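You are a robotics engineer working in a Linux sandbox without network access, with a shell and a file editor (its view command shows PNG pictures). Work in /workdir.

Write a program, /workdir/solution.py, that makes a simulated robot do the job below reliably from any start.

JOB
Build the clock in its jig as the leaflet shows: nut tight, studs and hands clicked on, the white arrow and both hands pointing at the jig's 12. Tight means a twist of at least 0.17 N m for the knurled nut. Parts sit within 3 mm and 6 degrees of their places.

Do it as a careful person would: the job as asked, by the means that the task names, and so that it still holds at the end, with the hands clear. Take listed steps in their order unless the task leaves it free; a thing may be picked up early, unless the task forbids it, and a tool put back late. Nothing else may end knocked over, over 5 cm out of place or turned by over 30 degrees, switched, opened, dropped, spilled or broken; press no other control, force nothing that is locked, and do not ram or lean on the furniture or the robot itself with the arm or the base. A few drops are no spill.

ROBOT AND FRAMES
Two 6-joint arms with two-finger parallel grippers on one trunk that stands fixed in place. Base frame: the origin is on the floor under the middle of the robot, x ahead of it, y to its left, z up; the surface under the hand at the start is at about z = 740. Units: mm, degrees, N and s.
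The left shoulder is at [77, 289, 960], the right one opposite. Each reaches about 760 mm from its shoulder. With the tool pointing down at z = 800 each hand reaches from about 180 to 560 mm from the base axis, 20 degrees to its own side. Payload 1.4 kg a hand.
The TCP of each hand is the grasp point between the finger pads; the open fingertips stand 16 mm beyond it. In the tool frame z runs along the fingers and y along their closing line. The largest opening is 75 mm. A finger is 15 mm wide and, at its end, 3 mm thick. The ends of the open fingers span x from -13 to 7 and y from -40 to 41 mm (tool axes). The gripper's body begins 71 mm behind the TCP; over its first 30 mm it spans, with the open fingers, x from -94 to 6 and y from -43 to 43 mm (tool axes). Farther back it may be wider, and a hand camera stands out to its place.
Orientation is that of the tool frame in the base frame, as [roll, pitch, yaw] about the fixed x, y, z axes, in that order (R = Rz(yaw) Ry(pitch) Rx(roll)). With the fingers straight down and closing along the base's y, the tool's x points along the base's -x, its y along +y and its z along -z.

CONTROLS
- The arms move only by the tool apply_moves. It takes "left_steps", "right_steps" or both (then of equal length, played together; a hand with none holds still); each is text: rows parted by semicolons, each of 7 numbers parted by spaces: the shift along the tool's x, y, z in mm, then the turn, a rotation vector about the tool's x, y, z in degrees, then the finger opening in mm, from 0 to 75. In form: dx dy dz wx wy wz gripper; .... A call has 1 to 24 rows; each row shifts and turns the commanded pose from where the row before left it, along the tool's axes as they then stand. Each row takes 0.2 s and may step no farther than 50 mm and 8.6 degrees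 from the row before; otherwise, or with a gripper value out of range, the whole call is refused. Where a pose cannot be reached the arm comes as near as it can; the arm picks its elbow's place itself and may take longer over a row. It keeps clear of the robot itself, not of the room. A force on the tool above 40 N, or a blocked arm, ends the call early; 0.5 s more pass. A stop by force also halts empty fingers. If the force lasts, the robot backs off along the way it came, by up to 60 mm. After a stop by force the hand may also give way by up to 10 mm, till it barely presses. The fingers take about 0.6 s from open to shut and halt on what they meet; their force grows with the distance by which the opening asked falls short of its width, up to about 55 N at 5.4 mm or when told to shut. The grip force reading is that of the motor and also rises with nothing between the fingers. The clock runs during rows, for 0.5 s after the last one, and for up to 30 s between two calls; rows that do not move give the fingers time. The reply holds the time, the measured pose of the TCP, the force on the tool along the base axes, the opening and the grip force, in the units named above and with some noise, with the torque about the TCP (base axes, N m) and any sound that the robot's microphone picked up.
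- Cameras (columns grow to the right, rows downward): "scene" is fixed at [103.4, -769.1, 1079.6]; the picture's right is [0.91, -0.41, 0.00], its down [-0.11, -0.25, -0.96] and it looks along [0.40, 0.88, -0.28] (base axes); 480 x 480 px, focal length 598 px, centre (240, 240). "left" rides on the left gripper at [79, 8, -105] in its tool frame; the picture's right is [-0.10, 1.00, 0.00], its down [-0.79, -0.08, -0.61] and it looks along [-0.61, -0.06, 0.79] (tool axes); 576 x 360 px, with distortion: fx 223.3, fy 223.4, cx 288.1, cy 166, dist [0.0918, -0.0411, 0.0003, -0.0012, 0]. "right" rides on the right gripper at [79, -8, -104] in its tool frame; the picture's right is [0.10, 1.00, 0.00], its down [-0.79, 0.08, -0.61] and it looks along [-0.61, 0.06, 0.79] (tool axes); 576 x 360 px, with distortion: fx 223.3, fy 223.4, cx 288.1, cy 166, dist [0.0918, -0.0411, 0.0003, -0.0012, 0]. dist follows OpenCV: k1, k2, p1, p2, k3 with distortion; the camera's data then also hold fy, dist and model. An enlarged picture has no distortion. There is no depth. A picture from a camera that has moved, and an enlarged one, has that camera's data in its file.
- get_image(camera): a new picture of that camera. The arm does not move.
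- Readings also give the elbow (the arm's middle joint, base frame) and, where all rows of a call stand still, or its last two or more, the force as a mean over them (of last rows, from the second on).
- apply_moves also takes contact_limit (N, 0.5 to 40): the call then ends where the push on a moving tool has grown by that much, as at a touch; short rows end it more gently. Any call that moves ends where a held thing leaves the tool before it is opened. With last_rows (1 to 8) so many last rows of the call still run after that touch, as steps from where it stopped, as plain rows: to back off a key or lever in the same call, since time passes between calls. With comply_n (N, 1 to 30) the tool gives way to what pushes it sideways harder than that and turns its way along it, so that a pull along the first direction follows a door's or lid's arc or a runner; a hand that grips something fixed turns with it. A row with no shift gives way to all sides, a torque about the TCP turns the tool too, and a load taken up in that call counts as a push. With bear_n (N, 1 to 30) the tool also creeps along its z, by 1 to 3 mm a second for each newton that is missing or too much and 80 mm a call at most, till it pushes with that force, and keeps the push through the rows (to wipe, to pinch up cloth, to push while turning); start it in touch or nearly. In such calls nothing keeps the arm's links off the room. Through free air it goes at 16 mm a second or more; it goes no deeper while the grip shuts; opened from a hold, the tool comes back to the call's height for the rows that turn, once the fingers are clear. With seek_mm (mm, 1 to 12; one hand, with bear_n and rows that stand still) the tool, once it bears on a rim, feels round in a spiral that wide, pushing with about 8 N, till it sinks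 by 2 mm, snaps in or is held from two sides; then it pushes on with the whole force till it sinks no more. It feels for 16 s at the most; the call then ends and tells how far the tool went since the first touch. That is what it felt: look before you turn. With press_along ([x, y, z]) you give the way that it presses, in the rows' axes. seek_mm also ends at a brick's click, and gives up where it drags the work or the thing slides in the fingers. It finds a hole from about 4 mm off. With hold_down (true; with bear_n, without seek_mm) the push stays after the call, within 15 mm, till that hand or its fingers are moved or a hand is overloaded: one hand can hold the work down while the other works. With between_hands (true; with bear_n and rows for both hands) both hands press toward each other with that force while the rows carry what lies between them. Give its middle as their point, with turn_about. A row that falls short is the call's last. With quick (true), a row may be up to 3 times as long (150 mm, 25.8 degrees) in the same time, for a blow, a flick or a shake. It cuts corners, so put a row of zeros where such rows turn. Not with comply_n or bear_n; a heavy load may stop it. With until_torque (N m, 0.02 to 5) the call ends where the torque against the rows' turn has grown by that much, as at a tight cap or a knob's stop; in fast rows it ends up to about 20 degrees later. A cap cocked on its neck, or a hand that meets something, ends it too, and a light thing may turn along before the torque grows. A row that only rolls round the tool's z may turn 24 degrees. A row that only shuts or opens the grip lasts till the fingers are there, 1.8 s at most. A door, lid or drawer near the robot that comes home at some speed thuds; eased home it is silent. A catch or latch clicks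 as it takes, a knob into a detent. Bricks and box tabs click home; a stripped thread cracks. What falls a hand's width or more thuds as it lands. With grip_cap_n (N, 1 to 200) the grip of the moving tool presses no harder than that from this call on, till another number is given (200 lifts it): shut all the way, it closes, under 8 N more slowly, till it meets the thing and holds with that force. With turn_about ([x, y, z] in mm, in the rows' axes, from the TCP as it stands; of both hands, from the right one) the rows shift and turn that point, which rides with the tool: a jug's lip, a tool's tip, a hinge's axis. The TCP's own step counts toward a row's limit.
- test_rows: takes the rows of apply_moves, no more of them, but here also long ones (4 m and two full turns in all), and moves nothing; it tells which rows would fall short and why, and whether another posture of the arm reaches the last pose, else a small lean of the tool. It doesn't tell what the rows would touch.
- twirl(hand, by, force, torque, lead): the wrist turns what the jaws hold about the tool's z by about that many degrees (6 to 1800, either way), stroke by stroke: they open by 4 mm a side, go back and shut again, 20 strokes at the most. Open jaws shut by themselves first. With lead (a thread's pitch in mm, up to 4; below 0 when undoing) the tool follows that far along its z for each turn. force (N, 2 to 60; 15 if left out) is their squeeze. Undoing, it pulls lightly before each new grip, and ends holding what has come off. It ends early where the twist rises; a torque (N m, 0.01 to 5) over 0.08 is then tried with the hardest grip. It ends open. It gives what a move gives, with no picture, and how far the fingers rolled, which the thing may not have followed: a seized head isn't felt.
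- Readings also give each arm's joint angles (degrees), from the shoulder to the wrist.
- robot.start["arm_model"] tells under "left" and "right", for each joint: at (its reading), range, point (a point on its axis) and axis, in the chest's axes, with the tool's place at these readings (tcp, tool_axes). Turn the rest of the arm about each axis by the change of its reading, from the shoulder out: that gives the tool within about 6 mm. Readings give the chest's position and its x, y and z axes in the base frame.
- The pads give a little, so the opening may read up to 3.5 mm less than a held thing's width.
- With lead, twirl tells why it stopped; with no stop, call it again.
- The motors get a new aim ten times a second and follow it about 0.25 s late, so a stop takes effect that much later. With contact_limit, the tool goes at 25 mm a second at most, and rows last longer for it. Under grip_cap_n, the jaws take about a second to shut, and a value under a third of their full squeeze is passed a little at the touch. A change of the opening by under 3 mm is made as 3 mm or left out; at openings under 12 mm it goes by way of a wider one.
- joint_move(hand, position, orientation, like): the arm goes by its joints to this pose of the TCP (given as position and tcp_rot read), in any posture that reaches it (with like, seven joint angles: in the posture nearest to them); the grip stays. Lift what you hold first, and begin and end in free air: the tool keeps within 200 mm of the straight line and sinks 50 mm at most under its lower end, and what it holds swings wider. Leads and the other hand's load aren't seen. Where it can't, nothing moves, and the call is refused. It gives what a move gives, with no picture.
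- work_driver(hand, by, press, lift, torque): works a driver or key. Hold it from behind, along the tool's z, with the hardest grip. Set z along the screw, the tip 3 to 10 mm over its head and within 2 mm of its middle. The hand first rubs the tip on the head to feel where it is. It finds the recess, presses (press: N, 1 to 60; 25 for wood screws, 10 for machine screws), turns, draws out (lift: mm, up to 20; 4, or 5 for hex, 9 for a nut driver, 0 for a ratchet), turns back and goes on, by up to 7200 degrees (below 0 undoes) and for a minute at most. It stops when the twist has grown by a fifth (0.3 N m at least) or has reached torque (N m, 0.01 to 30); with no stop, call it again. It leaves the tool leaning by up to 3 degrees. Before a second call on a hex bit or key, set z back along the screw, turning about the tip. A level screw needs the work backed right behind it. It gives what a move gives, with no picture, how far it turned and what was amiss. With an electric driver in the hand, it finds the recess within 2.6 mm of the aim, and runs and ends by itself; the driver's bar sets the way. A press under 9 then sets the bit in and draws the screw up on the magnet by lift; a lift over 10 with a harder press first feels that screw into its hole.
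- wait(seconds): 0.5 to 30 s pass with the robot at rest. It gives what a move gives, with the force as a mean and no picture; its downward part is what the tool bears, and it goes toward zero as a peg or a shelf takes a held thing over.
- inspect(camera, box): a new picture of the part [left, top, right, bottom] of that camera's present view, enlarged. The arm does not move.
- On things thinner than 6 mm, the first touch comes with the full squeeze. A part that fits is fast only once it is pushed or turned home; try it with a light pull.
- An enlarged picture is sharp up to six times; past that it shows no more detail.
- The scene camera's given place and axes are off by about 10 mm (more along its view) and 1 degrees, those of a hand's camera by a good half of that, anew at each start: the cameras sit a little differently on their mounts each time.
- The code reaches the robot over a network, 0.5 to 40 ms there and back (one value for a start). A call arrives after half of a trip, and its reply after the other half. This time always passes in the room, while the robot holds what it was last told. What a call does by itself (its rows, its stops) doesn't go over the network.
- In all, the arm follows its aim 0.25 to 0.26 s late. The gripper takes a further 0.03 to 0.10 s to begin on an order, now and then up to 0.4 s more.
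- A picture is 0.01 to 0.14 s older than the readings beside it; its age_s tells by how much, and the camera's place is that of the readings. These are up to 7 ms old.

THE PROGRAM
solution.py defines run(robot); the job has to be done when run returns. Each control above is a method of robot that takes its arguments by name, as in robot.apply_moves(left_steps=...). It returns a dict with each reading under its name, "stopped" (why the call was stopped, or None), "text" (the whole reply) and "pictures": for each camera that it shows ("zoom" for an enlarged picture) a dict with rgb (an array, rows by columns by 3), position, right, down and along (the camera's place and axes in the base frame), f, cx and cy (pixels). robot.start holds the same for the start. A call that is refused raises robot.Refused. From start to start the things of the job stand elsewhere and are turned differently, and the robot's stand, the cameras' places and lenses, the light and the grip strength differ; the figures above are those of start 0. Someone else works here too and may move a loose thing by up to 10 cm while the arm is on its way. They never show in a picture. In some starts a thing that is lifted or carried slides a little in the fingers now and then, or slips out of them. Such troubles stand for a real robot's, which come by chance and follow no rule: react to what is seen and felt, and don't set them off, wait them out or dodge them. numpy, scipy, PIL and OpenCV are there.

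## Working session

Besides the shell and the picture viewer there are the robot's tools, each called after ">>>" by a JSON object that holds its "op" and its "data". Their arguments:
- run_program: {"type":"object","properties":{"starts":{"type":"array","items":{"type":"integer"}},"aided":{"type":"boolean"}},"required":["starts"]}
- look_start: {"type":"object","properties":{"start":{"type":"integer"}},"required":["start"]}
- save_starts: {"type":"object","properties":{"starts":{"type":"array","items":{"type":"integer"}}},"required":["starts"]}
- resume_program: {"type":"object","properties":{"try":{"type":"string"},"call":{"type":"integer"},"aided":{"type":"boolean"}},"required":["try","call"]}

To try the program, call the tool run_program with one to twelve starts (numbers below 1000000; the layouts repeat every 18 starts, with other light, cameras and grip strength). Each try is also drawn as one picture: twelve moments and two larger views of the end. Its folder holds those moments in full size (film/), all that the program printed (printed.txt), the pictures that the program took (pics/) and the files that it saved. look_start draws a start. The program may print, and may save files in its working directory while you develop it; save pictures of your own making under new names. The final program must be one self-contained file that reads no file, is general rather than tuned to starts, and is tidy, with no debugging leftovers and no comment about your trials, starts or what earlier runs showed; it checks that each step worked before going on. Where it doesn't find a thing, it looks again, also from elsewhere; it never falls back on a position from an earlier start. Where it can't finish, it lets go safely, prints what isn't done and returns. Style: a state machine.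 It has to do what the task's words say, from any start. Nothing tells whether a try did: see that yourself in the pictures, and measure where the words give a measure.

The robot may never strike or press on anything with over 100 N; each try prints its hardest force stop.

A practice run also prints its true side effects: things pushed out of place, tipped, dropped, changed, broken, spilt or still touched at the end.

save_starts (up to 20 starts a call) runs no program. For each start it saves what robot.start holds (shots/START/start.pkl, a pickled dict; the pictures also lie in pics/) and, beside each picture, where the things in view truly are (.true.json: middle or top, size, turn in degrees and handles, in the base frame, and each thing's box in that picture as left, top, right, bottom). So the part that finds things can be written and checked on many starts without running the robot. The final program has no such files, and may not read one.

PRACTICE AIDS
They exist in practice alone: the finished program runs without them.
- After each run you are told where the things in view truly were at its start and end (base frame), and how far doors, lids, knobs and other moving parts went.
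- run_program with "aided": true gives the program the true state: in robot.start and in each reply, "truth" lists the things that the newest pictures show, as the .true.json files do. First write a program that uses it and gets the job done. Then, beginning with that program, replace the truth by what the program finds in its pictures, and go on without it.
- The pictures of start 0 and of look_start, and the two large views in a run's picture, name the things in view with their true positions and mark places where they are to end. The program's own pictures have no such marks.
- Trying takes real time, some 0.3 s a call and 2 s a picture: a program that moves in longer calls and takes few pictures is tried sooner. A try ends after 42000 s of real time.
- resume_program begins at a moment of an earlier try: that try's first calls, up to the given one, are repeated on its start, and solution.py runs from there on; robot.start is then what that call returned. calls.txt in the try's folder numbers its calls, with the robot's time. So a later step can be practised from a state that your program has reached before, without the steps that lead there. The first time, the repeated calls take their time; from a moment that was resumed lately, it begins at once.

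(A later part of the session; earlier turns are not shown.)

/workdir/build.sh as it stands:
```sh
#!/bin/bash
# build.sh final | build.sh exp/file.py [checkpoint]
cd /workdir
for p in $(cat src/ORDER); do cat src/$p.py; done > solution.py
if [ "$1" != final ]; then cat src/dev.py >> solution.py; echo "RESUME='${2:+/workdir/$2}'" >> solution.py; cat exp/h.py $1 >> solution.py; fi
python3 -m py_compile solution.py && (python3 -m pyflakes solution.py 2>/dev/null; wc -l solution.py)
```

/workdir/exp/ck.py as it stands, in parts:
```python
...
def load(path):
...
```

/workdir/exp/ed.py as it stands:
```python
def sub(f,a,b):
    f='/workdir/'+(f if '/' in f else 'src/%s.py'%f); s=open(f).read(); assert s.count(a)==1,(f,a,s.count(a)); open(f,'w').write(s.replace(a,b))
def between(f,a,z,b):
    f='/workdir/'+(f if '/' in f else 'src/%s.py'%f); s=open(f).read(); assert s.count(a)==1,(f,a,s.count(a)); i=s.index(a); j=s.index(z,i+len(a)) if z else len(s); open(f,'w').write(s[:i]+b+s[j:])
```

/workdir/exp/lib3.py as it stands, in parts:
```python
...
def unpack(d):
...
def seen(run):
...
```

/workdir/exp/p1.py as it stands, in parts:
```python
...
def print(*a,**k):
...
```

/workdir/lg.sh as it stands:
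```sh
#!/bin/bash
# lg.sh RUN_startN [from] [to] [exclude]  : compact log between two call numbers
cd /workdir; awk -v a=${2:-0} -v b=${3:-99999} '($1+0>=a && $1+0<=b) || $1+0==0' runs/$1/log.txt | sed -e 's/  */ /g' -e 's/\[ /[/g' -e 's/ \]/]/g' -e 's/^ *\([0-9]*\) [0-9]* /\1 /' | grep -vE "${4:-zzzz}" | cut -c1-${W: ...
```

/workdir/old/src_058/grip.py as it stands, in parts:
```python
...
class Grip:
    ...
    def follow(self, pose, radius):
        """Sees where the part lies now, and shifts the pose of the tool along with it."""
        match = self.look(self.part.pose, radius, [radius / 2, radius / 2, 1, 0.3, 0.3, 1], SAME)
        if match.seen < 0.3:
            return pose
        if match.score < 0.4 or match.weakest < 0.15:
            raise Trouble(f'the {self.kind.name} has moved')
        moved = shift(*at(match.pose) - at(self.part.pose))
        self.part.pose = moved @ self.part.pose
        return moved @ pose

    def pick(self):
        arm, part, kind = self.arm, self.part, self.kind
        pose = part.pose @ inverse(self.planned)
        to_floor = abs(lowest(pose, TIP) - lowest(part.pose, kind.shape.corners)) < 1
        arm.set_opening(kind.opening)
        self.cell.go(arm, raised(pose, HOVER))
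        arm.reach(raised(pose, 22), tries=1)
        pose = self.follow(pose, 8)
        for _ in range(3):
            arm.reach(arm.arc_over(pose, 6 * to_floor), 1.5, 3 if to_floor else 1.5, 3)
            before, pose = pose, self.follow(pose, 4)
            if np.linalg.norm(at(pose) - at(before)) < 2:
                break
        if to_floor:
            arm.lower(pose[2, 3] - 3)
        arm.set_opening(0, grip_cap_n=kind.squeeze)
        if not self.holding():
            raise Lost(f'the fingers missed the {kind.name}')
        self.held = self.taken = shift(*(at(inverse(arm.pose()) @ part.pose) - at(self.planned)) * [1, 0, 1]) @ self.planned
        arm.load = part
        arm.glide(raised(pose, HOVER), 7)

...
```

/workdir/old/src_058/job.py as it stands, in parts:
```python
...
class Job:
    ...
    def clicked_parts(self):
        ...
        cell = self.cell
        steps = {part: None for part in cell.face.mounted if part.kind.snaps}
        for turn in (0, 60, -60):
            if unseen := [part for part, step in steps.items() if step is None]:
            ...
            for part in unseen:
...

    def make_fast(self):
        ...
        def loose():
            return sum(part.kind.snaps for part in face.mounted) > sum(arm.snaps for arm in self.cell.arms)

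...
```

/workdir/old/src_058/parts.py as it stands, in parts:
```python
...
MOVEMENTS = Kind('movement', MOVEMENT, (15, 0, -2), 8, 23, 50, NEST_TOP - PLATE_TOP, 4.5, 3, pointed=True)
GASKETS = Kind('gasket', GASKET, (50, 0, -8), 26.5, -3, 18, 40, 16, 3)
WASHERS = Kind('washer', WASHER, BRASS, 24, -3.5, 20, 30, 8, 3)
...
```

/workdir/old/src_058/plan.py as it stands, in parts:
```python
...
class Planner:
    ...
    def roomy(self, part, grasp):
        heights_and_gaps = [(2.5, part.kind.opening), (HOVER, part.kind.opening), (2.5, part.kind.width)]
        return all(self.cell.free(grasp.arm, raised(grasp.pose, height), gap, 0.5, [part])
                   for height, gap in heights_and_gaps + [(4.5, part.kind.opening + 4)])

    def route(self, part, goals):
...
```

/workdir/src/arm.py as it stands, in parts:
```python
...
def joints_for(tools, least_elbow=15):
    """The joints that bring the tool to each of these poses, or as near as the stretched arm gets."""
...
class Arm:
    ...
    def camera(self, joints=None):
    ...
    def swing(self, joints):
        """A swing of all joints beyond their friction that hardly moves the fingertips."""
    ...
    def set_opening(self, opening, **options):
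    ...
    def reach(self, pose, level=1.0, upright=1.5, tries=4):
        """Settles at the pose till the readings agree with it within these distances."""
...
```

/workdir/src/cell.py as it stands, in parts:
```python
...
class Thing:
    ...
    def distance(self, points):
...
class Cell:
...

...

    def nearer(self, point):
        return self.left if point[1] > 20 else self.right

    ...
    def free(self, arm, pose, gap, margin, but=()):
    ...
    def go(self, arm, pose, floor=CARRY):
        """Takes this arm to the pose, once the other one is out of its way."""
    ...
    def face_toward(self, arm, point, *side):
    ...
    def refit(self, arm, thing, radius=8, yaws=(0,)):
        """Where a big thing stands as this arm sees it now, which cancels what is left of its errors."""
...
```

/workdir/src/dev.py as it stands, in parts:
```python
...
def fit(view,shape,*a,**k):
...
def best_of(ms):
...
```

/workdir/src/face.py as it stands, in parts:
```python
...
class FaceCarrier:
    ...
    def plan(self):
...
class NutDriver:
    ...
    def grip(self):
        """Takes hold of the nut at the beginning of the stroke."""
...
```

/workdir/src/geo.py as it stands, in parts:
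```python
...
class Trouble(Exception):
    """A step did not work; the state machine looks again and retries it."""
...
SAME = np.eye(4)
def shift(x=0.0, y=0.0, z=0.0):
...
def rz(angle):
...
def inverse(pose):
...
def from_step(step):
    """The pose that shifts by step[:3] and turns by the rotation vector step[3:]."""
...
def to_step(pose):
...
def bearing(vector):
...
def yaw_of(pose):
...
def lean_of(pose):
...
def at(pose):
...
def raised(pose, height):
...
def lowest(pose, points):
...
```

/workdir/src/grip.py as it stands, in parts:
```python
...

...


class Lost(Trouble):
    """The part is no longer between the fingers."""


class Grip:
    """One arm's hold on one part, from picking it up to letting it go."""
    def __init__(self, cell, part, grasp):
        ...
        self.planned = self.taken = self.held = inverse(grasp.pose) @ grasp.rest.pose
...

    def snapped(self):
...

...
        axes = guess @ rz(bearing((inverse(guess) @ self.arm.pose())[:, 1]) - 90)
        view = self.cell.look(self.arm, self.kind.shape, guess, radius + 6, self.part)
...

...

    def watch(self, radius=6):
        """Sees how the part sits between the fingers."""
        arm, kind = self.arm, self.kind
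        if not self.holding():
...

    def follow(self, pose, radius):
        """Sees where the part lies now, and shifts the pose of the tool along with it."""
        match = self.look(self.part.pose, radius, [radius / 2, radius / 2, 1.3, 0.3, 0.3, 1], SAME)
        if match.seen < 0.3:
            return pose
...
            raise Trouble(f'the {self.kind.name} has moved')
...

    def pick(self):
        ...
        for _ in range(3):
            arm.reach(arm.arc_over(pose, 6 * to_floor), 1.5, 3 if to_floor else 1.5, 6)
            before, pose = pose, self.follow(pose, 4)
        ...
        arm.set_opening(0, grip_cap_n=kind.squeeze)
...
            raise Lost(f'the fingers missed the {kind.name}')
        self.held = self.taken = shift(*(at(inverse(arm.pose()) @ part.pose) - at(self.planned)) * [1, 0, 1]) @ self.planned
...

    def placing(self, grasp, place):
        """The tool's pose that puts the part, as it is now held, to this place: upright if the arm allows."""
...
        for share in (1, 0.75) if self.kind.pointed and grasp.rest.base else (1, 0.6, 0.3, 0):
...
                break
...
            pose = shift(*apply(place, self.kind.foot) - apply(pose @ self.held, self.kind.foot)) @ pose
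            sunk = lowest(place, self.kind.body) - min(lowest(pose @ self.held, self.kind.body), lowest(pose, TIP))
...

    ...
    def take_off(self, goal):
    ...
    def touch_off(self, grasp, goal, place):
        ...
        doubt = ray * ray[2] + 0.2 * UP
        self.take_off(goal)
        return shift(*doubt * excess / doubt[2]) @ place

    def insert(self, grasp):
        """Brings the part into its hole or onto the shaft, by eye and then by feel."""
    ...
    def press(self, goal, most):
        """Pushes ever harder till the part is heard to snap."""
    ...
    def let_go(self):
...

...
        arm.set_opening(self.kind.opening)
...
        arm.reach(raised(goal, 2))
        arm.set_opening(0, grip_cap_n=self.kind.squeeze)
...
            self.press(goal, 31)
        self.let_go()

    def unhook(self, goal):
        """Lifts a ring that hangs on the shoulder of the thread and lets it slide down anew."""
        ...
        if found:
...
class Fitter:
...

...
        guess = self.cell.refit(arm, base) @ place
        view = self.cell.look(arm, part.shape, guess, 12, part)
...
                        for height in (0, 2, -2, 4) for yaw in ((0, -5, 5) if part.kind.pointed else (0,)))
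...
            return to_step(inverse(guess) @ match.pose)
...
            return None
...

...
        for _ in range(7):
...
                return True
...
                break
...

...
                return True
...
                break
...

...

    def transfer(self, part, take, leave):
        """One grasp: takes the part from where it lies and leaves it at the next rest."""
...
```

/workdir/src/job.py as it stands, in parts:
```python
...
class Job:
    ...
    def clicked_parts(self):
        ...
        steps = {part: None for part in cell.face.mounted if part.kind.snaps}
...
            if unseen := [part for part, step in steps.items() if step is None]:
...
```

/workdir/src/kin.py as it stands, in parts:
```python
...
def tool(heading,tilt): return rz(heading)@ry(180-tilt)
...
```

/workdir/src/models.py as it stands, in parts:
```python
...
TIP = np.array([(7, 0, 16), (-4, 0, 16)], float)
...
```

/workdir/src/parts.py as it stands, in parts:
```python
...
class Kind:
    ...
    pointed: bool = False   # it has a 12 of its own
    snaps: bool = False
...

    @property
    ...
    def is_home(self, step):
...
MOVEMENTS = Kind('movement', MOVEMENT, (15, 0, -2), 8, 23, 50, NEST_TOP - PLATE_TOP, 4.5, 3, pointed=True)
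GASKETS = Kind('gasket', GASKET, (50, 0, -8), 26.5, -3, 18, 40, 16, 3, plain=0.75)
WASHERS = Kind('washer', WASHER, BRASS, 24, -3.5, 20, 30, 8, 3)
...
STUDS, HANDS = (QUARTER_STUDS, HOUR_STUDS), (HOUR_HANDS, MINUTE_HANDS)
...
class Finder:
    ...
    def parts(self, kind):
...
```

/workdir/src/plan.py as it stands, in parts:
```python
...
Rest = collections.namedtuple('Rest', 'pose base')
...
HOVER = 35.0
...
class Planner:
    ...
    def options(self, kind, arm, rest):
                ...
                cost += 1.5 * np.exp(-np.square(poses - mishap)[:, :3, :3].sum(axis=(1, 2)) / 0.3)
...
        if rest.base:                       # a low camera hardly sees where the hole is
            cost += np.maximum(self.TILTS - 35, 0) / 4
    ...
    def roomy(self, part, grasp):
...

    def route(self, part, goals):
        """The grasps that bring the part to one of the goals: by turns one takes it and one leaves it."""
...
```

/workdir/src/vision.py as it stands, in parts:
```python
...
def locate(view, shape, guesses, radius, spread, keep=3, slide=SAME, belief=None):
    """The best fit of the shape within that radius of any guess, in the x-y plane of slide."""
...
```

```bash
cd /workdir && cp -r src old/src_058 && cat > /tmp/e1.py <<'E'
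exec(open('/workdir/exp/ed.py').read())
G='src/grip.py'
between(G,"        self.askew, self.snaps, self.place =","    def follow(",'''        self.askew, self.snaps, self.place = abs(self.planned[1, 2]) > 0.1, cell.snaps(), None

    def snapped(self):
        return self.cell.snaps() > self.snaps

    def look(self, guess, radius, spread, slide, turns=(SAME,)):
        """Finds the part near the guess; spread and turns go by its z and by the fingers' closing line as y."""
        axes = guess @ rz(bearing((inverse(guess) @ self.arm.pose())[:, 1]) - 90)
        view = self.cell.look(self.arm, self.kind.shape, guess, radius + 6, self.part)
        guesses = [axes @ turn @ inverse(axes) @ guess for turn in turns]
        return locate(view, self.kind.shape, guesses, radius, spread, 3, slide, axes)

    def holding(self, give=4):
        return -give - 4 * self.askew < self.arm.gap - self.kind.width < 2 + 6 * self.askew

    def watch(self, radius=6):
        """Sees how the part sits between the fingers."""
        arm, kind = self.arm, self.kind
        if not self.holding():
            raise Lost(f'the {kind.name} is not between the fingers')
        guess = arm.pose() @ (self.taken if radius > 3 else self.held)
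        spread = [2, 0.4, 2, 0.5, 3, 8 if kind.pointed else 0.1]
        yaws = (0, -5, 5, -10, 10, -15, 15) if kind.pointed else (0,)
        match = self.look(guess, radius, spread, arm.camera(), map(rz, yaws))
        if radius > 3 and match.score < 0.45 and not kind.pointed:
            swung = self.look(guess, radius, spread, arm.camera(), map(ry, range(-90, 91, 10)))
            match = swung if swung.score > match.score + 0.15 else match
        if match.score > 0.4 * kind.plain and match.seen > 0.15:
            self.held = inverse(arm.pose()) @ match.pose
        self.part.pose = arm.pose() @ self.held

''')
sub(G,"if match.score < 0.4 or match.weakest < 0.15:","if match.score < 0.4 * self.kind.plain or match.weakest < 0.15:")
sub(G,"[radius / 2, radius / 2, 1, 0.3, 0.3, 1]","[radius / 2, radius / 2, 1.3, 0.3, 0.3, 1]")
sub(G,"3 if to_floor else 1.5, 3)","3 if to_floor else 1.5, 6)")
sub(G,"""        if not self.holding():
            raise Lost(f'the fingers missed""","""        if not self.holding(2.4 if kind in STUDS else 4):
            raise Lost(f'the fingers missed""")
sub(G,"""        for share in (1, 0.75) if self.kind.pointed and grasp.rest.base else (1, 0.6, 0.3, 0):
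            pose = grasp.pose @ from_step(share * to_step(self.planned @ inverse(self.held)))
""","""        swing = to_step(self.planned @ inverse(self.held))
        for share in (1, 0.75) if self.kind.pointed and grasp.rest.base else (1, 0.6, 0.3, 0):
            if grasp.rest.base and abs(swing[4]) > 25:
                break
            pose = grasp.pose @ from_step(share * swing)
""")
between(G,"    def press_again(","    def unhook(",'''    def press_again(self, base, place):
        """Takes hold of a part that is at its place on the base, and presses it home."""
        arm, hold = self.arm, place @ inverse(self.planned)
        arm.set_opening(self.kind.opening)
        self.cell.go(arm, raised(base.pose @ hold, HOVER))
        arm.reach(raised(base.pose @ hold, 22), tries=1)
        goal = self.cell.refit(arm, base) @ hold
        arm.reach(raised(goal, 2))
        arm.set_opening(0, grip_cap_n=self.kind.squeeze)
        if self.holding(2.4):
            self.press(goal, 31)
        self.let_go()

''')
between(G,"    def misfit(","    def transfer(",'''    def misfit(self, arm, part, base, place, turns=()):
        """How the part lies against its place on the base, as a step; None if no side shows it there."""
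        guess = self.cell.refit(arm, base) @ place
        view = self.cell.look(arm, part.shape, guess, 12, part)
        axes = shift(*at(guess)) @ rz(bearing(at(guess) - at(view.eye)))
        spread = [1.5, 1.5, 2, 1.5, 1.5, 4] if part.kind.pointed else [0.1, 0.7, 2, 0.1, 0.1, 4]
        match = best_of(fit(view, part.shape, raised(guess, height) @ rz(yaw), spread, belief=raised(axes, height))
                        for height in (0, 2, -2, 4) for yaw in ((0, -5, 5) if part.kind.pointed else (0,)))
        if match.score > 0.4 * part.kind.plain:
            return to_step(inverse(guess) @ match.pose)
        if not turns:
            return None
        self.cell.face_toward(arm, at(guess), 230, turns[0], 10)
        return self.misfit(arm, part, base, place, turns[1:])

    def slide_home(self, grip, base, place, goal):
        """Frees a part that hangs on the shaft; tells whether it is seen to be home."""
        for _ in range(7):
            if grip.kind.is_home(self.misfit(grip.arm, grip.part, base, place)):
                return True
            if not (grip.kind.slides and grip.unhook(goal)):
                break
        return grip.kind.is_home(self.misfit(grip.arm, grip.part, base, place, SIDES))

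    def snap_home(self, grip, base, place, grasp):
        """Presses a part again till it is heard to snap, a stud from other sides too; tells whether it is home."""
        part = grip.part
        for attempt in range(4):
            if grip.snapped():
                return True
            step = self.misfit(grasp.arm, part, base, place, SIDES)
            if step is None or attempt == 3:
                break
            part.pose = base.pose @ place
            grasp = self.press_home(part, base, None if attempt and part.kind in STUDS else grasp) or grasp
        return part.kind.is_home(step)

    def press_home(self, part, base, grasp=None):
        """Presses once more on a part in its seat, with this grasp or else a new one, which it returns."""
        for grasp in [grasp] if grasp else self.planner.route(part, [Rest(part.pose, base)])[-1:]:
            self.planner.mishaps.append(grasp.pose)
            Grip(self.cell, part, grasp).press_again(base, inverse(base.pose) @ part.pose)
        return grasp

    def seat(self, grip, leave):
        """Puts the held part into its seat, lets go, and makes sure that it is home."""
        part, base = grip.part, leave.rest.base
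        place = inverse(base.pose) @ leave.rest.pose
        goal = grip.insert(leave)
        if part.kind.snaps:
            grip.press(goal, 23)
        grip.let_go()
        if self.snap_home(grip, base, place, leave) if part.kind.snaps else self.slide_home(grip, base, place, goal):
            part.pose, part.seated = base.pose @ place, True
            base.mounted.append(part)

''')
sub(G,"""class Lost(Trouble):""","""SIDES = (0, 60, -60)         # from where a part is looked for that does not show


class Lost(Trouble):""")
sub(G,"""            self.take_off(goal)
        raise Trouble(f'the {kind.name} does not find""","""            self.take_off(goal)
        raise Trouble(f'the {kind.name} does not find""")
sub('src/cell.py',"    def nearer(self","    def snaps(self):\n        return sum(arm.snaps for arm in self.arms)\n\n    def nearer(self")
sub('src/job.py',"sum(arm.snaps for arm in self.cell.arms)","self.cell.snaps()")
sub('src/job.py',"for turn in (0, 60, -60):","for turn in SIDES:")
P='src/parts.py'
sub(P,"    snaps: bool = False\n","    snaps: bool = False\n    plain: float = 1.0      # how well its outline shows on the dark movement\n")
sub(P,"18, 40, 16, 3)","18, 40, 16, 3, plain=0.75)")
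sub('src/plan.py',"""        heights_and_gaps = [(2.5, part.kind.opening), (HOVER, part.kind.opening), (2.5, part.kind.width)]
        return all(self.cell.free(grasp.arm, raised(grasp.pose, height), gap, 0.5, [part])
                   for height, gap in heights_and_gaps + [(4.5, part.kind.opening + 4)])
""","""        kind = part.kind
        stations = [(2.5, kind.opening), (HOVER, kind.opening), (2.5, kind.width), (4.5, kind.opening + 4)]
        if lowest(grasp.pose, TIP) < lowest(grasp.rest.pose, kind.body) - 1.5:
            stations.append((-2.5, kind.width - 2))     # the fingers must not pinch what the part lies on
        return all(self.cell.free(grasp.arm, raised(grasp.pose, height), gap, 0.5, [part]) for height, gap in stations)
""")
sub('src/plan.py',"""        if rest.base:                       # a low""","""        if kind.low < 0:                    # slanted fingers hold a thin ring by their corners alone
            cost += np.maximum(self.TILTS - 20, 0) / 6
        if rest.base:                       # a low""")
E
python3 /tmp/e1.py; grep -n "balked" src/*.py; cat exp/n1.py; cat exp/ck.py; cat src/dev.py | head -60
```

```text
src/grip.py:175:        doubtful = self.part.balked or goal[2, 0] > 0.4     # the camera looks along the peg
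src/parts.py:90:        self.seated = self.balked = False
exec(open('/workdir/exp/m7.py').read().split("if __name__")[0])
ALL=pickle.load(open('exp/found.pkl','rb'))
def full(s):
    c=mkcell(ALL[s][0]); r=Fake(pickle.load(open(f'shots/{s}/start.pkl','rb'))); c.left,c.right=c.arms=[Arm(r,x) for x in('left','right')]
    for k,pose,sc in ALL[s][1]: c.things.append(Part(KINDS[k],Match(pose,sc,0,0,0,0)))
    return c
def desc(g):
    h=bearing(g.pose[:,1])-90; t=bearing([-g.pose[2,2],(rz(-h)@g.pose)[0,2]]); return '%s(%d,%d)'%(g.arm.side[0].upper(),wrap(h),round(t))
if __name__=='__main__':
  for s in map(int,sys.argv[1:]):
    c=full(s); P=Planner(c); jig=c.jig.pose; print('start',s,'dist',round(apart(at(jig),(60,300)))); legs=0
    holes={QUARTER_STUDS:[0,3,6,9],HOUR_STUDS:[1,2,4,5,7,8,10,11]}
    for k,z in ((MOVEMENTS,22),(GASKETS,38),(WASHERS,48),(NUTS,50),(QUARTER_STUDS,0),(HOUR_STUDS,0),(HOUR_HANDS,61),(MINUTE_HANDS,70)):
        if k is WASHERS: c.face.pose=raised(jig,42)
        for p in Finder(c).parts(k)[:k.count]:
            goals=[Rest(raised(jig,z),c.jig)] if z else [Rest(c.face.pose@FACE_HOLES[h],c.face) for h in holes[k]]; t0=time.time()
            R=P.route(p,goals)
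            if not R: print('   !!',k.name,apply(inverse(c.tray.pose),at(p.pose)).round(),round(lean_of(p.pose)),'%.1fs'%(time.time()-t0)); continue
            print('   %-12s %3d %.1fs'%(k.name,lean_of(p.pose),time.time()-t0),' '.join(desc(a)+'>'+desc(b)+(b.rest.base.name if b.rest.base else 'flat') for a,b in zip(R[::2],R[1::2]))); legs+=len(R)//2
            p.pose=R[-1].rest.pose
            if not z: holes[k].pop([g is R[-1].rest for g in goals].index(True))
    print('   legs',legs)
# offline: load a checkpoint with the current sources
exec(open('/workdir/exp/lib3.py').read())
class _R:
    class Refused(Exception): pass
def load(path):
    class U(pickle.Unpickler):
        def persistent_load(s,k): return _R if k=='robot' else globals()[k]
    return U(open('/workdir/runs/'+path+'.pkl','rb')).load()
def G(g):
    t=np.degrees(np.arcsin(np.clip(-g.pose[2,0],-1,1)))
    return '%s@%s h%.0f t%.0f %s'%(g.arm.side[0],at(g.rest.pose).round(),bearing(-g.pose[:,0]),t,g.rest.base.name if g.rest.base else '')


# ================================================================ DEV HARNESS (not part of the final program)
import os, pickle, sys, time, traceback
cv2.setNumThreads(1)
try:
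    import ctypes, glob as _g
    for _l in _g.glob(os.path.dirname(np.__file__)+'/../numpy.libs/libscipy_openblas*'): ctypes.CDLL(_l).scipy_openblas_set_num_threads64_(1)
except Exception as e: print(e)
np.set_printoptions(precision=2, suppress=True, linewidth=200)
class Dev:
    calls=0; t=0; pics=0; f=None; robot=None; t0=time.time(); overlays=True
def say(*a):
    if Dev.f is None: Dev.f=open('log.txt','w',buffering=1)
    print('%4d %5.0f'%(Dev.calls,Dev.t),*[('%.2f'%x if isinstance(x,(float,np.floating)) else x) for x in a],file=Dev.f)
class Spy:
    def __init__(s,robot): s.r=robot; s.start=robot.start; s.Refused=robot.Refused; Dev.robot=s
    def __getattr__(s,name):
        def call(**k):
            Dev.calls+=1; r=getattr(s.r,name)(**k); Dev.t=r.get('t',Dev.t); Dev.last=r
            if name not in('inspect','get_image'):
                extra=[l for l in r['text'].split('\n') if l.strip() and not l.startswith(('left_','right_','t:','chest')) and 'joints allow a turn' not in l and not l.startswith('stops so far')]
                if extra: say('   >>',name,' | '.join(extra)[:400])
            return r
        return call
def _names(): return {id(v):k for k,v in globals().items() if isinstance(v,Shape) or type(v).__name__=='Kind'}
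def save(obj,tag=''):
    N=_names(); 
    class P(pickle.Pickler):
        def persistent_id(s,o):
            if o is Dev.robot: return 'robot'
            if isinstance(o,type) and globals().get(o.__name__) is o and o.__module__==Spy.__module__: return o.__name__
            return N.get(id(o))
    with open('ck_%d.pkl'%Dev.calls,'wb') as f: P(f).dump(obj)
    say('== checkpoint',tag,'real %.0f cpu %.0f'%(time.time()-Dev.t0,time.process_time()))
def restore(path):
    if not path.endswith('.pkl'):
        import glob
        st=Dev.robot.start; best=[]
        for lg in glob.glob(path+'*/log.txt'):
            for l in open(lg):
                if '== checkpoint' in l and abs(float(l.split()[1])-st['t'])<12:
                    f=os.path.dirname(lg)+'/ck_%s.pkl'%l.split()[0]; c=restore(f).cell
                    best.append((sum(np.linalg.norm(at(a.as_read(a.joints))-st[a.side+'_position']) for a in c.arms),f))
        path=min(best)[1]; say('resuming',min(best))
    class U(pickle.Unpickler):
        def persistent_load(s,k): return Dev.robot if k=='robot' else globals()[k]
    if 'ck_' in path: Dev.calls=int(path.split('_')[-1][:-4])
    return U(open(path,'rb')).load()
_vinit=View.__init__
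def _vi(s,arm,picture): _vinit(s,arm,picture); s.rgb=picture['rgb']; s.call=Dev.calls
View.__init__=_vi
def overlay(v,items,text='',name=''):
    im=v.rgb[:,:,::-1].copy(); im[cv2.Canny(v.clear*255,1,2)>0]=(0,160,0)
    for (sh,T),col in zip(items,itertools.cycle([(255,0,255),(0,0,255),(0,255,0)])):
        im[v.index(v.project(v.outline(sh,T)[0]))]=col
    cv2.putText(im,'%d %s'%(v.call,text),(4,350),0,.55,(0,0,255),1); os.makedirs('o',exist_ok=True)
    cv2.imwrite('o/%04d%s.jpg'%(v.call,name),im,[cv2.IMWRITE_JPEG_QUALITY,93,cv2.IMWRITE_JPEG_SAMPLING_FACTOR,cv2.IMWRITE_JPEG_SAMPLING_FACTOR_444])
_fit,_best=fit,best_of; _of={}
def fit(view,shape,*a,**k):
```

```bash
cd /workdir && cat > /tmp/e1.py <<'E'
exec(open('/workdir/exp/ed.py').read())
sub('src/grip.py',"""            base.mounted.append(part)

""","""            base.mounted.append(part)
        part.balked = not part.seated

""")
E
python3 /tmp/e1.py; ./build.sh exp/p1.py; grep -E "hour hand|minute hand| nut " runs/057_start16/log.txt | grep -E "recognise|PRINT" | sed 's/  */ /g' | cut -c1-130; echo;  grep -E "hour hand|quarter stud" runs/057_start12/log.txt | grep -E "recognise|PRINT" | sed 's/  */ /g' | cut -c1-130; ls runs/057_start16/pics | wc -l;  ls runs/057_start16/pics | tail -3
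```

```text
2354 solution.py
 95 138 recognise hour hand True 0.84/0.70/0.87 [ 479.4 -258.9 749.3] y0 l0.1
 96 138 recognise hour hand True 0.84/0.76/1.00 [ 476.7 -261.5 756.8] y0 l0.0
 97 138 recognise minute hand True 0.92/0.92/1.00 [ 476.8 -314.6 756.9] y0 l0.0
 164 156 recognise nut True 0.73/0.58/1.00 [ 582.5 -204.4 748.8] y-140 l0.0
 622 724 recognise nut True 0.75/0.63/1.00 [ 582.9 -204.3 749. ] y0 l0.0
 772 822 PRINT NUT: no loose nut is to be seen.
 800 862 recognise hour hand True 0.83/0.70/0.89 [ 479. -258. 749.7] y0 l0.1
 806 862 recognise minute hand True 0.92/0.91/1.00 [ 476.6 -313.5 756.9] y0 l0.0
 843 876 recognise hour hand True 0.83/0.70/0.87 [ 479.6 -262.9 749.3] y1 l0.1
 925 904 recognise nut True 0.74/0.61/1.00 [ 583.1 -203.3 749. ] y-1 l0.0
1016 955 recognise nut True 0.72/0.53/1.00 [ 586.4 -201.9 749.1] y2 l0.0
1918 2523 recognise hour hand True 0.81/0.72/0.88 [ 479.7 -263.9 749.3] y0 l0.1
1948 2549 recognise hour hand True 0.83/0.68/0.88 [ 479.2 -257.9 749.2] y0 l0.1
2000 2599 PRINT HOUR_HAND: no loose hour hand is to be seen.
2033 2636 recognise minute hand True 0.88/0.84/1.00 [ 477.8 -312.7 756.9] y0 l0.0
2197 2719 recognise hour hand True 0.81/0.71/0.88 [ 482.6 -259.1 749.3] y0 l0.1
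2298 2816 PRINT HOUR_HAND: no loose hour hand is to be seen.
2306 2829 PRINT Not done: the hour hand is not clicked on; the minute hand is not clicked on; the finished clock has not passed it

 96 145 recognise hour hand True 0.82/0.77/0.89 [ 464.7 -169.2 749.7] y-1 l0.0
 97 145 recognise hour hand True 0.83/0.75/1.00 [ 462.4 -171.6 756.9] y-1 l0.0
 171 163 recognise quarter stud True 0.75/0.67/1.00 [404.8 -71.1 756.8] y1 l0.0
 195 177 recognise quarter stud True 0.78/0.71/1.00 [ 360.3 -115.2 757. ] y0 l0.0
 225 195 recognise quarter stud True 0.76/0.61/1.00 [276.8 -16.4 745.1] y-0 l0.0
 735 1131 recognise quarter stud True 0.76/0.67/1.00 [ 360.1 -115.7 756.9] y-0 l0.0
 766 1177 recognise quarter stud True 0.80/0.75/1.00 [278.3 -17. 745. ] y-1 l0.1
 892 1356 PRINT Trying again: the quarter stud does not find its place on the face.
 904 1373 recognise quarter stud True 0.79/0.70/1.00 [277.6 -18.4 743.4] y-1 l0.4
 936 1428 recognise quarter stud True 0.76/0.67/1.00 [405.1 -72.5 757. ] y-0 l0.0
1155 1616 PRINT QUARTER_STUDS: no loose quarter stud is to be seen.
1183 1656 recognise hour hand True 0.81/0.74/0.90 [ 462.7 -168.5 750.2] y-1 l0.1
1208 1666 recognise hour hand True 0.85/0.76/0.88 [ 464.2 -173.7 749.3] y-0 l0.1
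1238 1676 recognise quarter stud True 0.51/0.32/1.00 [ 380.3 -223.6 764.5] y89 l80.0
1337 1733 recognise quarter stud False 0.37/0.10/1.00 [ 375.4 -202. 765. ] y-3 l90.0
1340 1737 recognise quarter stud False 0.28/0.12/1.00 [ 375.2 -211.1 762.4] y142 l40.0
1364 1758 recognise quarter stud True 0.80/0.70/1.00 [ 255.9 -192.3 750.1] y-179 l179.9
1370 1758 recognise quarter stud True 0.50/0.29/1.00 [ 379.5 -219.3 765.9] y-92 l100.0
1382 1776 recognise quarter stud True 0.78/0.68/1.00 [ 257.3 -192.1 750.1] y-179 l179.8
1404 1822 recognise quarter stud True 0.84/0.79/1.00 [379.3 196.8 746.6] y90 l90.1
1445 1898 recognise quarter stud True 0.75/0.64/1.00 [316.4 -27.8 756.9] y138 l0.0
2213 3179 recognise hour hand True 0.84/0.77/0.88 [ 464.4 -175.5 749.3] y0 l0.1
2242 3206 recognise hour hand True 0.82/0.77/0.90 [ 461.9 -169.2 749.2] y-0 l0.1
2302 3260 PRINT HOUR_HAND: no loose hour hand is to be seen.
2330 3300 recognise hour hand True 0.86/0.83/0.92 [ 461.7 -172. 749.3] y0 l0.0
2350 3311 recognise hour hand True 0.88/0.82/0.81 [ 461.9 -172.4 756.9] y-0 l0.0
2373 3332 recognise hour hand True 0.82/0.79/1.00 [ 463.1 -172.9 757.3] y0 l0.2
2400 3392 recognise hour hand True 0.84/0.80/1.00 [330.8 108.3 740.1] y30 l0.1
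2416
998_zoom.png
999_zoom.json
999_zoom.png
```

View /workdir/runs/057_start16/film.png

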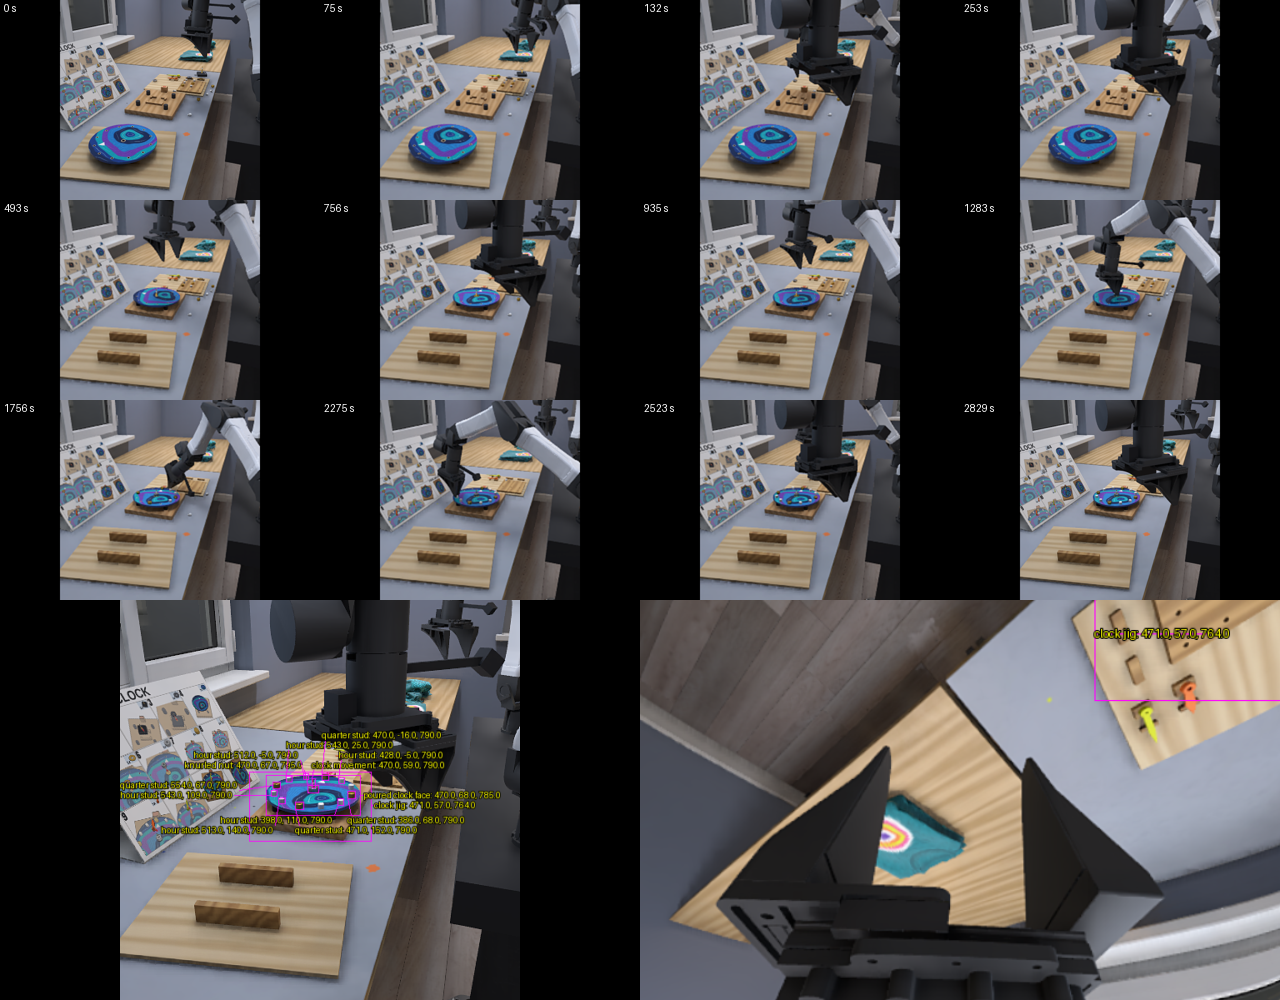

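```bash
cd /workdir && ./lg.sh 057_start16 620 700 'reach|opening' | cut -c1-190 | head -40; echo; ./lg.sh 057_start11 1785 1805 | cut -c1-260
```

```text
0 == checkpoint STATE SURVEY real 0 cpu 1
622 recognise nut True 0.75/0.63/1.00 [582.9 -204.3 749.] y0 l0.0

0 == checkpoint STATE SURVEY real 0 cpu 1
1785 reach r [1. -0.4 0.4] F [-0.3 -2. 0.2] gap 10.5
1786 see look HOUR_STUD 0.76/0.45 [328.7 183.8 808.3] yaw -8.3 lean 1.5
1786 held vs plan [2.5 -0.1 -1.3] [-0.1 1.4 -0.]
1787 see refit ? 0.84/0.50 [400.3 145.7 784.4] yaw 1.6 lean 0.4
1789 reach r [0.7 1.5 0.9] F [-0.7 0.7 -0.3] gap 10.5
1790 LOWER 7.1 r [1.5 -0.8 5.6] F [-0.7 -3.8 1.8] gap 10.5
1791 see look HOUR_STUD 0.74/0.47 [328.8 184.7 795.1] yaw -8.4 lean 2.7
1791 held vs plan [2.3 0.1 0.7] [-0.2 3.7 -0.1]
1792 see refit ? 0.84/0.48 [399.4 146.1 783.9] yaw 1.7 lean 0.4
1792 SEEN [-3.7 -0.6 4.5] 
1793 stir r [-1.5 0.3 -3.1] F [1. 0.1 0.6] gap 10.5
1794 see look HOUR_STUD 0.77/0.48 [326.2 185.6 790.8] yaw -8.4 lean 3.5
1794 held vs plan [2. 0.1 1.6] [-0.4 5.5 -0.2]
1795 see refit ? 0.84/0.46 [398.7 146.4 783.8] yaw 1.6 lean 0.5
1795 SEEN [-1.9 -0.1 0.2] 
1795 FELT hour stud True
1796 >> apply_moves right hand out of reach, approached as far as the arm can: row 11 (row 11: the arm would meet the robot's body; short by 4.0 mm and 2.0 degrees)
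1797 PRINT Trying again: the right arm was stopped: out of reach.
1803 see look HOUR_STUD 0.66/0.39 [389.4 -74.3 794.8] yaw 131.4 lean 89.9
1803 held vs plan [1.8 0.4 -0.5] [-0.2 0.2 -0.1]
1804 reach r [-1. -0.8 -1.] F [-0.9 0. -0.3] gap 10.5
1805 LOWER 0.6 r [-0.6 -0.4 -1.4] F [-1.3 -0.1 2.6] gap 10.5
```

```bash
cd /workdir && ./lg.sh 057_start16 605 623 'reach|opening' | cut -c1-190 | tail -8;  ./lg.sh 057_start16 920 1020 'reach|opening|stud' | cut -c1-190 | tail -8; ./lg.sh 057_start11 1740 1790 | grep LEG; python3 - <<'E'
exec(open('/workdir/exp/ck.py').read())
S=seen('057_start11'); v=unpack(S[1794][4]); print(S[1794][4].keys() if hasattr(S[1794][4],'keys') else '', v.tool.round(2))
print(joints_for(inverse(shift(60,-300,960))@v.tool).round())
E
```

```text
0 == checkpoint STATE SURVEY real 0 cpu 1
608 see refit FACE 0.93/0.64 [478. 72.7 783.5] yaw -87.9 lean 0.1
609 see misfit WASHER 0.61/0.90 [477.9 72.6 788.7] yaw -89.7 lean 0.1
609 MISFIT washer [0.06 -0.06 -0.78 -0. 0.01 -0.14]
609 == checkpoint STATE NUT real 802 cpu 88
609 == checkpoint install nut real 802 cpu 88
622 recognise nut True 0.75/0.63/1.00 [582.9 -204.3 749.] y0 l0.0
0 == checkpoint STATE SURVEY real 0 cpu 1
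925 recognise nut True 0.74/0.61/1.00 [583.1 -203.3 749.] y-1 l0.0
1011 == checkpoint STATE NUT real 1122 cpu 167
1011 == checkpoint install nut real 1122 cpu 167
1011 plan nut [583.1 -203.3 749.] y-1 l0 r@[583. -203. 749.] h9 t25 > r@[478. 73. 796.] h50 t25 face
1016 recognise nut True 0.72/0.53/1.00 [586.4 -201.9 749.1] y2 l0.0
1016 plan nut [586.4 -201.9 749.1] y2 l0 r@[586. -202. 749.] h12 t25 > r@[478. 73. 796.] h50 t25 face
1016 LEG nut l0 r@[586. -202. 749.] h12 t25 > r@[478. 73. 796.] h50 t25 face
1762 LEG hour stud l90 r@[393. -78. 757.] h-29 t50 > r@[324. 185. 788.] h172 t-40 face
dict_keys(['call', 'eye', 'tool', 'focal', 'centre', 'side', 'joints', 'gap', 'clear', 'rgb']) [[  0.78  -0.14   0.61 314.69]
 [ -0.11  -0.99  -0.09 187.37]
 [  0.62   0.    -0.79 807.96]
 [  0.     0.     0.     1.  ]]
[ 77.  72.  45.  59.  38. -96.]
```

```bash
cd /workdir && python3 - <<'E'
exec(open('/workdir/exp/ck.py').read())
j=load('057_start16/ck_609'); c=j.cell
for t in c.things: print(t.name,at(t.pose).round(),round(yaw_of(t.pose)),round(lean_of(t.pose)),round(getattr(t,'score',0),2),t.distance([[582.9,-204.3,754]]).round(1))
E
./lg.sh 057_start12 960 1240 'reach|opening|hour|minute|see|held' | cut -c1-150 | tail; python3 -c "
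import json,glob
for f in sorted(glob.glob('/workdir/shots/12/**/*scene*.true.json',recursive=True))[:1]:
    d=json.load(open(f)); d=d if isinstance(d,list) else d.get('things',d)
    for t in d: print({k:t[k] for k in t if k in('name','middle','size')}) if 'quarter' in str(t) else 0
"
```

```text
jig [479.  72. 740.] -89 0 0 [147.7]
face [478.  73. 782.] -88 0 0 [196.1]
leaflet [667. 161. 740.] -3 0 0 [159.1]
stand [454. 421. 740.] 10 0 0 [508.7]
tray [ 373. -185.  740.] 0 0 0 [5.]
hour hand [ 477. -262.  757.] 0 0 0.84 [71.3]
minute hand [ 477. -315.  757.] 0 0 0.92 [113.7]
hour stud [ 588. -200.  755.] -1 90 0.52 [-1.6]
gasket [480.  73. 778.] -89 0 0.83 [281.3]
washer [478.  73. 788.] -90 0 0.84 [284.1]
quarter stud [ 271. -229.  740.] 101 0 0.78 [304.5]
quarter stud [ 372. -207.  757.] 0 0 0.77 [202.7]
hour stud [ 372. -252.  757.] 0 0 0.76 [210.2]
hour stud [ 416. -207.  757.] 0 0 0.76 [160.8]
quarter stud [312. -38. 745.] 0 0 0.81 [310.]
quarter stud [ 416. -163.  757.] 0 0 0.81 [163.8]
hour stud [ 372. -163.  757.] 0 0 0.79 [208.7]
hour stud [ 267. -167.  746.] 145 90 0.77 [273.]
hour stud [ 284. -122.  746.] -103 90 0.68 [304.1]
hour stud [442. -86. 755.] 43 90 0.68 [174.9]
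hour stud [324. 120. 746.] 29 90 0.67 [406.9]
movement [480.  73. 762.] -89 0 0.82 [234.]
969 SEEN [-3.3 0.9 1.] 
969 FELT quarter stud True
970 settle press [0 0 -7] l [-0.4 0.1 -0.7] F [-1.5 1. 7.] gap 14.3
971 settle press [0 0 -11] l [-0.1 0.8 -1.4] F [1.8 -0.1 11.2] gap 14.3
972 >> apply_moves heard: snap
972 settle press [0 0 -15] l [-0.1 1.1 -2.5] F [-1.2 0. 13.2] gap 14.6
978 MISFIT quarter stud [0.11 -0.15 -0.01 0.01 0.01 -0.02]
978 == checkpoint install quarter stud real 1867 cpu 90
1177 == checkpoint STATE PARTS real 2027 cpu 128
1238 recognise quarter stud True 0.51/0.32/1.00 [380.3 -223.6 764.5] y89 l80.0
{'name': 'quarter stud', 'size': [16.0, 16.0, 15.0]}
{'name': 'quarter stud', 'size': [16.0, 16.0, 15.0]}
{'name': 'quarter stud', 'size': [16.0, 16.0, 15.0]}
{'name': 'quarter stud', 'size': [16.0, 16.0, 15.0]}
```

```bash
cd /workdir && cat exp/lib3.py | cut -c1-220; python3 - <<'E'
exec(open('/workdir/exp/ck.py').read())
import json,glob
p=np.array([256,-192,745.]); out=[]
for f in glob.glob('runs/057_start12/pics/*_zoom.json'):
    n=int(f.split('/')[-1].split('_')[0]); d=json.load(open(f)); d=d.get('camera',d) if 'position' not in d else d
    l=np.array([d['right'],d['down'],d['along']])@(p-d['position']); u=l[:2]/l[2]*d['f']+[d['cx'],d['cy']]
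    if l[2]>0 and 0<u[0]<576 and 0<u[1]<360 and n<1500: out.append((n,round(d['f']),u.round().tolist(),np.round(d['position']).tolist()))
for o in sorted(out): print(o)
E
```

```text
import os,sys,pickle,glob,time
os.environ['OPENBLAS_NUM_THREADS']='1'
exec(''.join(open('/workdir/src/%s.py'%p).read() for p in open('/workdir/src/ORDER').read().split()))
np.set_printoptions(precision=2,suppress=True,linewidth=200)
class FakeArm:
    def __init__(s,d): s.d=d; s.joints=d['joints']; s.side=d['side']; s.gap=d['gap']
    def camera(s): return s.d['eye']
    def pose(s): return s.d['tool']
def unpack(d):
    rgb=cv2.imdecode(d['rgb'],1); v=View(FakeArm(d),dict(rgb=rgb,f=d['focal'],cx=d['centre'][0]+.5,cy=d['centre'][1]+.5)); v.clear=cv2.imdecode(d['clear'],0); v.rgb=rgb; v.call=d['call']; return v
def seen(run):
    out={}
    with open('/workdir/runs/%s/views.pkl'%run,'rb') as f:
        while True:
            try: who,n,pose,score,vs=pickle.load(f)
            except EOFError: return out
            out[vs[0]['call']]=(who,n,pose,score,vs[0])
def draw(v,items,text=''):
    im=v.rgb[:,:,::-1].copy()
    for (sh,T),col in zip(items,itertools.cycle([(255,0,255),(0,0,255),(0,255,0)])):
        im[v.index(v.project(v.outline(sh,T)[0]))]=col
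    cv2.putText(im,'%d %s'%(v.call,text),(4,350),0,.55,(0,0,255),1); return im
def crop(v,sh,T,text='',half=70,k=3):
    c=v.project(apply(T,sh.middle)); half=int(sh.radius*1.3*v.scale(at(T))); k=150/half
    M=np.array([[k,0,150-k*c[0]],[0,k,150-k*c[1]]]); im=cv2.warpAffine(v.rgb[:,:,::-1].copy(),M,(300,300),flags=cv2.INTER_CUBIC)
    for p in v.project(v.outline(sh,T)[0])@M[:,:2].T+M[:,2]: cv2.circle(im,tuple(int(x) for x in p.round()),1,(255,0,255),-1)
    cv2.putText(im,'%d %s'%(v.call,text),(4,292),0,.45,(0,0,255),1); return im
def sheet(ims,cols=5):
    ims=ims+[ims[0]*0]*(-len(ims)%cols); cv2.imwrite('/workdir/view/a.png',np.vstack([np.hstack(ims[i:i+cols]) for i in range(0,len(ims),cols)]))
def P(p): return '%s y%.0f l%.1f'%(at(p).round(1),yaw_of(p),lean_of(p))
(12, 213, [18.0, 44.0], [300.0, 242.0, 1122.0])
(65, 213, [187.0, 104.0], [271.0, 75.0, 1095.0])
(66, 364, [108.0, 141.0], [271.0, 75.0, 1095.0])
(74, 321, [169.0, 246.0], [434.0, 55.0, 916.0])
(85, 213, [264.0, 10.0], [200.0, -205.0, 1115.0])
(93, 349, [562.0, 228.0], [442.0, -214.0, 951.0])
(104, 346, [28.0, 174.0], [347.0, 16.0, 947.0])
(210, 479, [425.0, 81.0], [238.0, -267.0, 1058.0])
(211, 1357, [308.0, 7.0], [238.0, -267.0, 1058.0])
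(232, 1365, [290.0, 130.0], [238.0, -267.0, 1058.0])
(238, 1365, [16.0, 225.0], [238.0, -267.0, 1058.0])
(360, 340, [63.0, 353.0], [513.0, 273.0, 906.0])
(361, 213, [146.0, 251.0], [513.0, 273.0, 906.0])
(369, 213, [151.0, 245.0], [517.0, 273.0, 917.0])
(622, 254, [207.0, 310.0], [545.0, 270.0, 896.0])
(629, 253, [205.0, 308.0], [543.0, 270.0, 896.0])
(637, 255, [207.0, 312.0], [545.0, 270.0, 897.0])
(646, 257, [204.0, 312.0], [545.0, 270.0, 898.0])
(653, 256, [203.0, 312.0], [545.0, 270.0, 898.0])
(661, 260, [203.0, 314.0], [544.0, 270.0, 900.0])
(709, 257, [206.0, 312.0], [546.0, 269.0, 899.0])
(716, 255, [206.0, 311.0], [545.0, 270.0, 897.0])
(723, 255, [205.0, 311.0], [545.0, 270.0, 897.0])
(731, 255, [203.0, 313.0], [545.0, 269.0, 897.0])
(738, 253, [203.0, 309.0], [544.0, 270.0, 896.0])
(771, 256, [206.0, 312.0], [546.0, 270.0, 897.0])
(1012, 213, [109.0, 224.0], [469.0, 193.0, 911.0])
(1016, 213, [107.0, 228.0], [469.0, 192.0, 900.0])
(1020, 213, [105.0, 227.0], [469.0, 194.0, 900.0])
(1024, 213, [110.0, 220.0], [470.0, 192.0, 911.0])
(1029, 213, [107.0, 228.0], [469.0, 193.0, 899.0])
(1032, 213, [103.0, 230.0], [469.0, 194.0, 895.0])
(1040, 213, [111.0, 219.0], [470.0, 194.0, 920.0])
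(1084, 482, [439.0, 209.0], [221.0, -393.0, 1030.0])
(1231, 213, [255.0, 6.0], [193.0, -201.0, 1116.0])
(1237, 213, [14.0, 67.0], [291.0, 246.0, 1102.0])
(1292, 482, [426.0, 84.0], [236.0, -269.0, 1059.0])
(1312, 1363, [287.0, 130.0], [236.0, -269.0, 1059.0])
(1317, 1365, [25.0, 231.0], [236.0, -269.0, 1059.0])
(1387, 640, [41.0, 164.0], [256.0, 158.0, 1060.0])
(1429, 485, [300.0, 15.0], [208.0, -148.0, 1033.0])
(1430, 1365, [209.0, 146.0], [208.0, -148.0, 1033.0])
(1435, 1366, [23.0, 64.0], [208.0, -148.0, 1033.0])
(1448, 1146, [254.0, 159.0], [166.0, -91.0, 965.0])
(1453, 965, [244.0, 142.0], [224.0, -60.0, 796.0])
(1455, 1073, [230.0, 123.0], [227.0, -66.0, 782.0])
(1490, 213, [447.0, 4.0], [306.0, -10.0, 918.0])
(1495, 213, [463.0, 6.0], [314.0, -18.0, 907.0])
(1499, 213, [445.0, 6.0], [307.0, -10.0, 920.0])
```

```bash
cd /workdir && python3 - <<'E'
import cv2,numpy as np
ims=[cv2.imread('runs/057_start12/pics/%d_zoom.png'%n) for n in (210,232,1084,1312)]
cv2.imwrite('view/a.png',np.vstack([np.hstack(ims[:2]),np.hstack(ims[2:])]))
E
```

```text
(no output)
```

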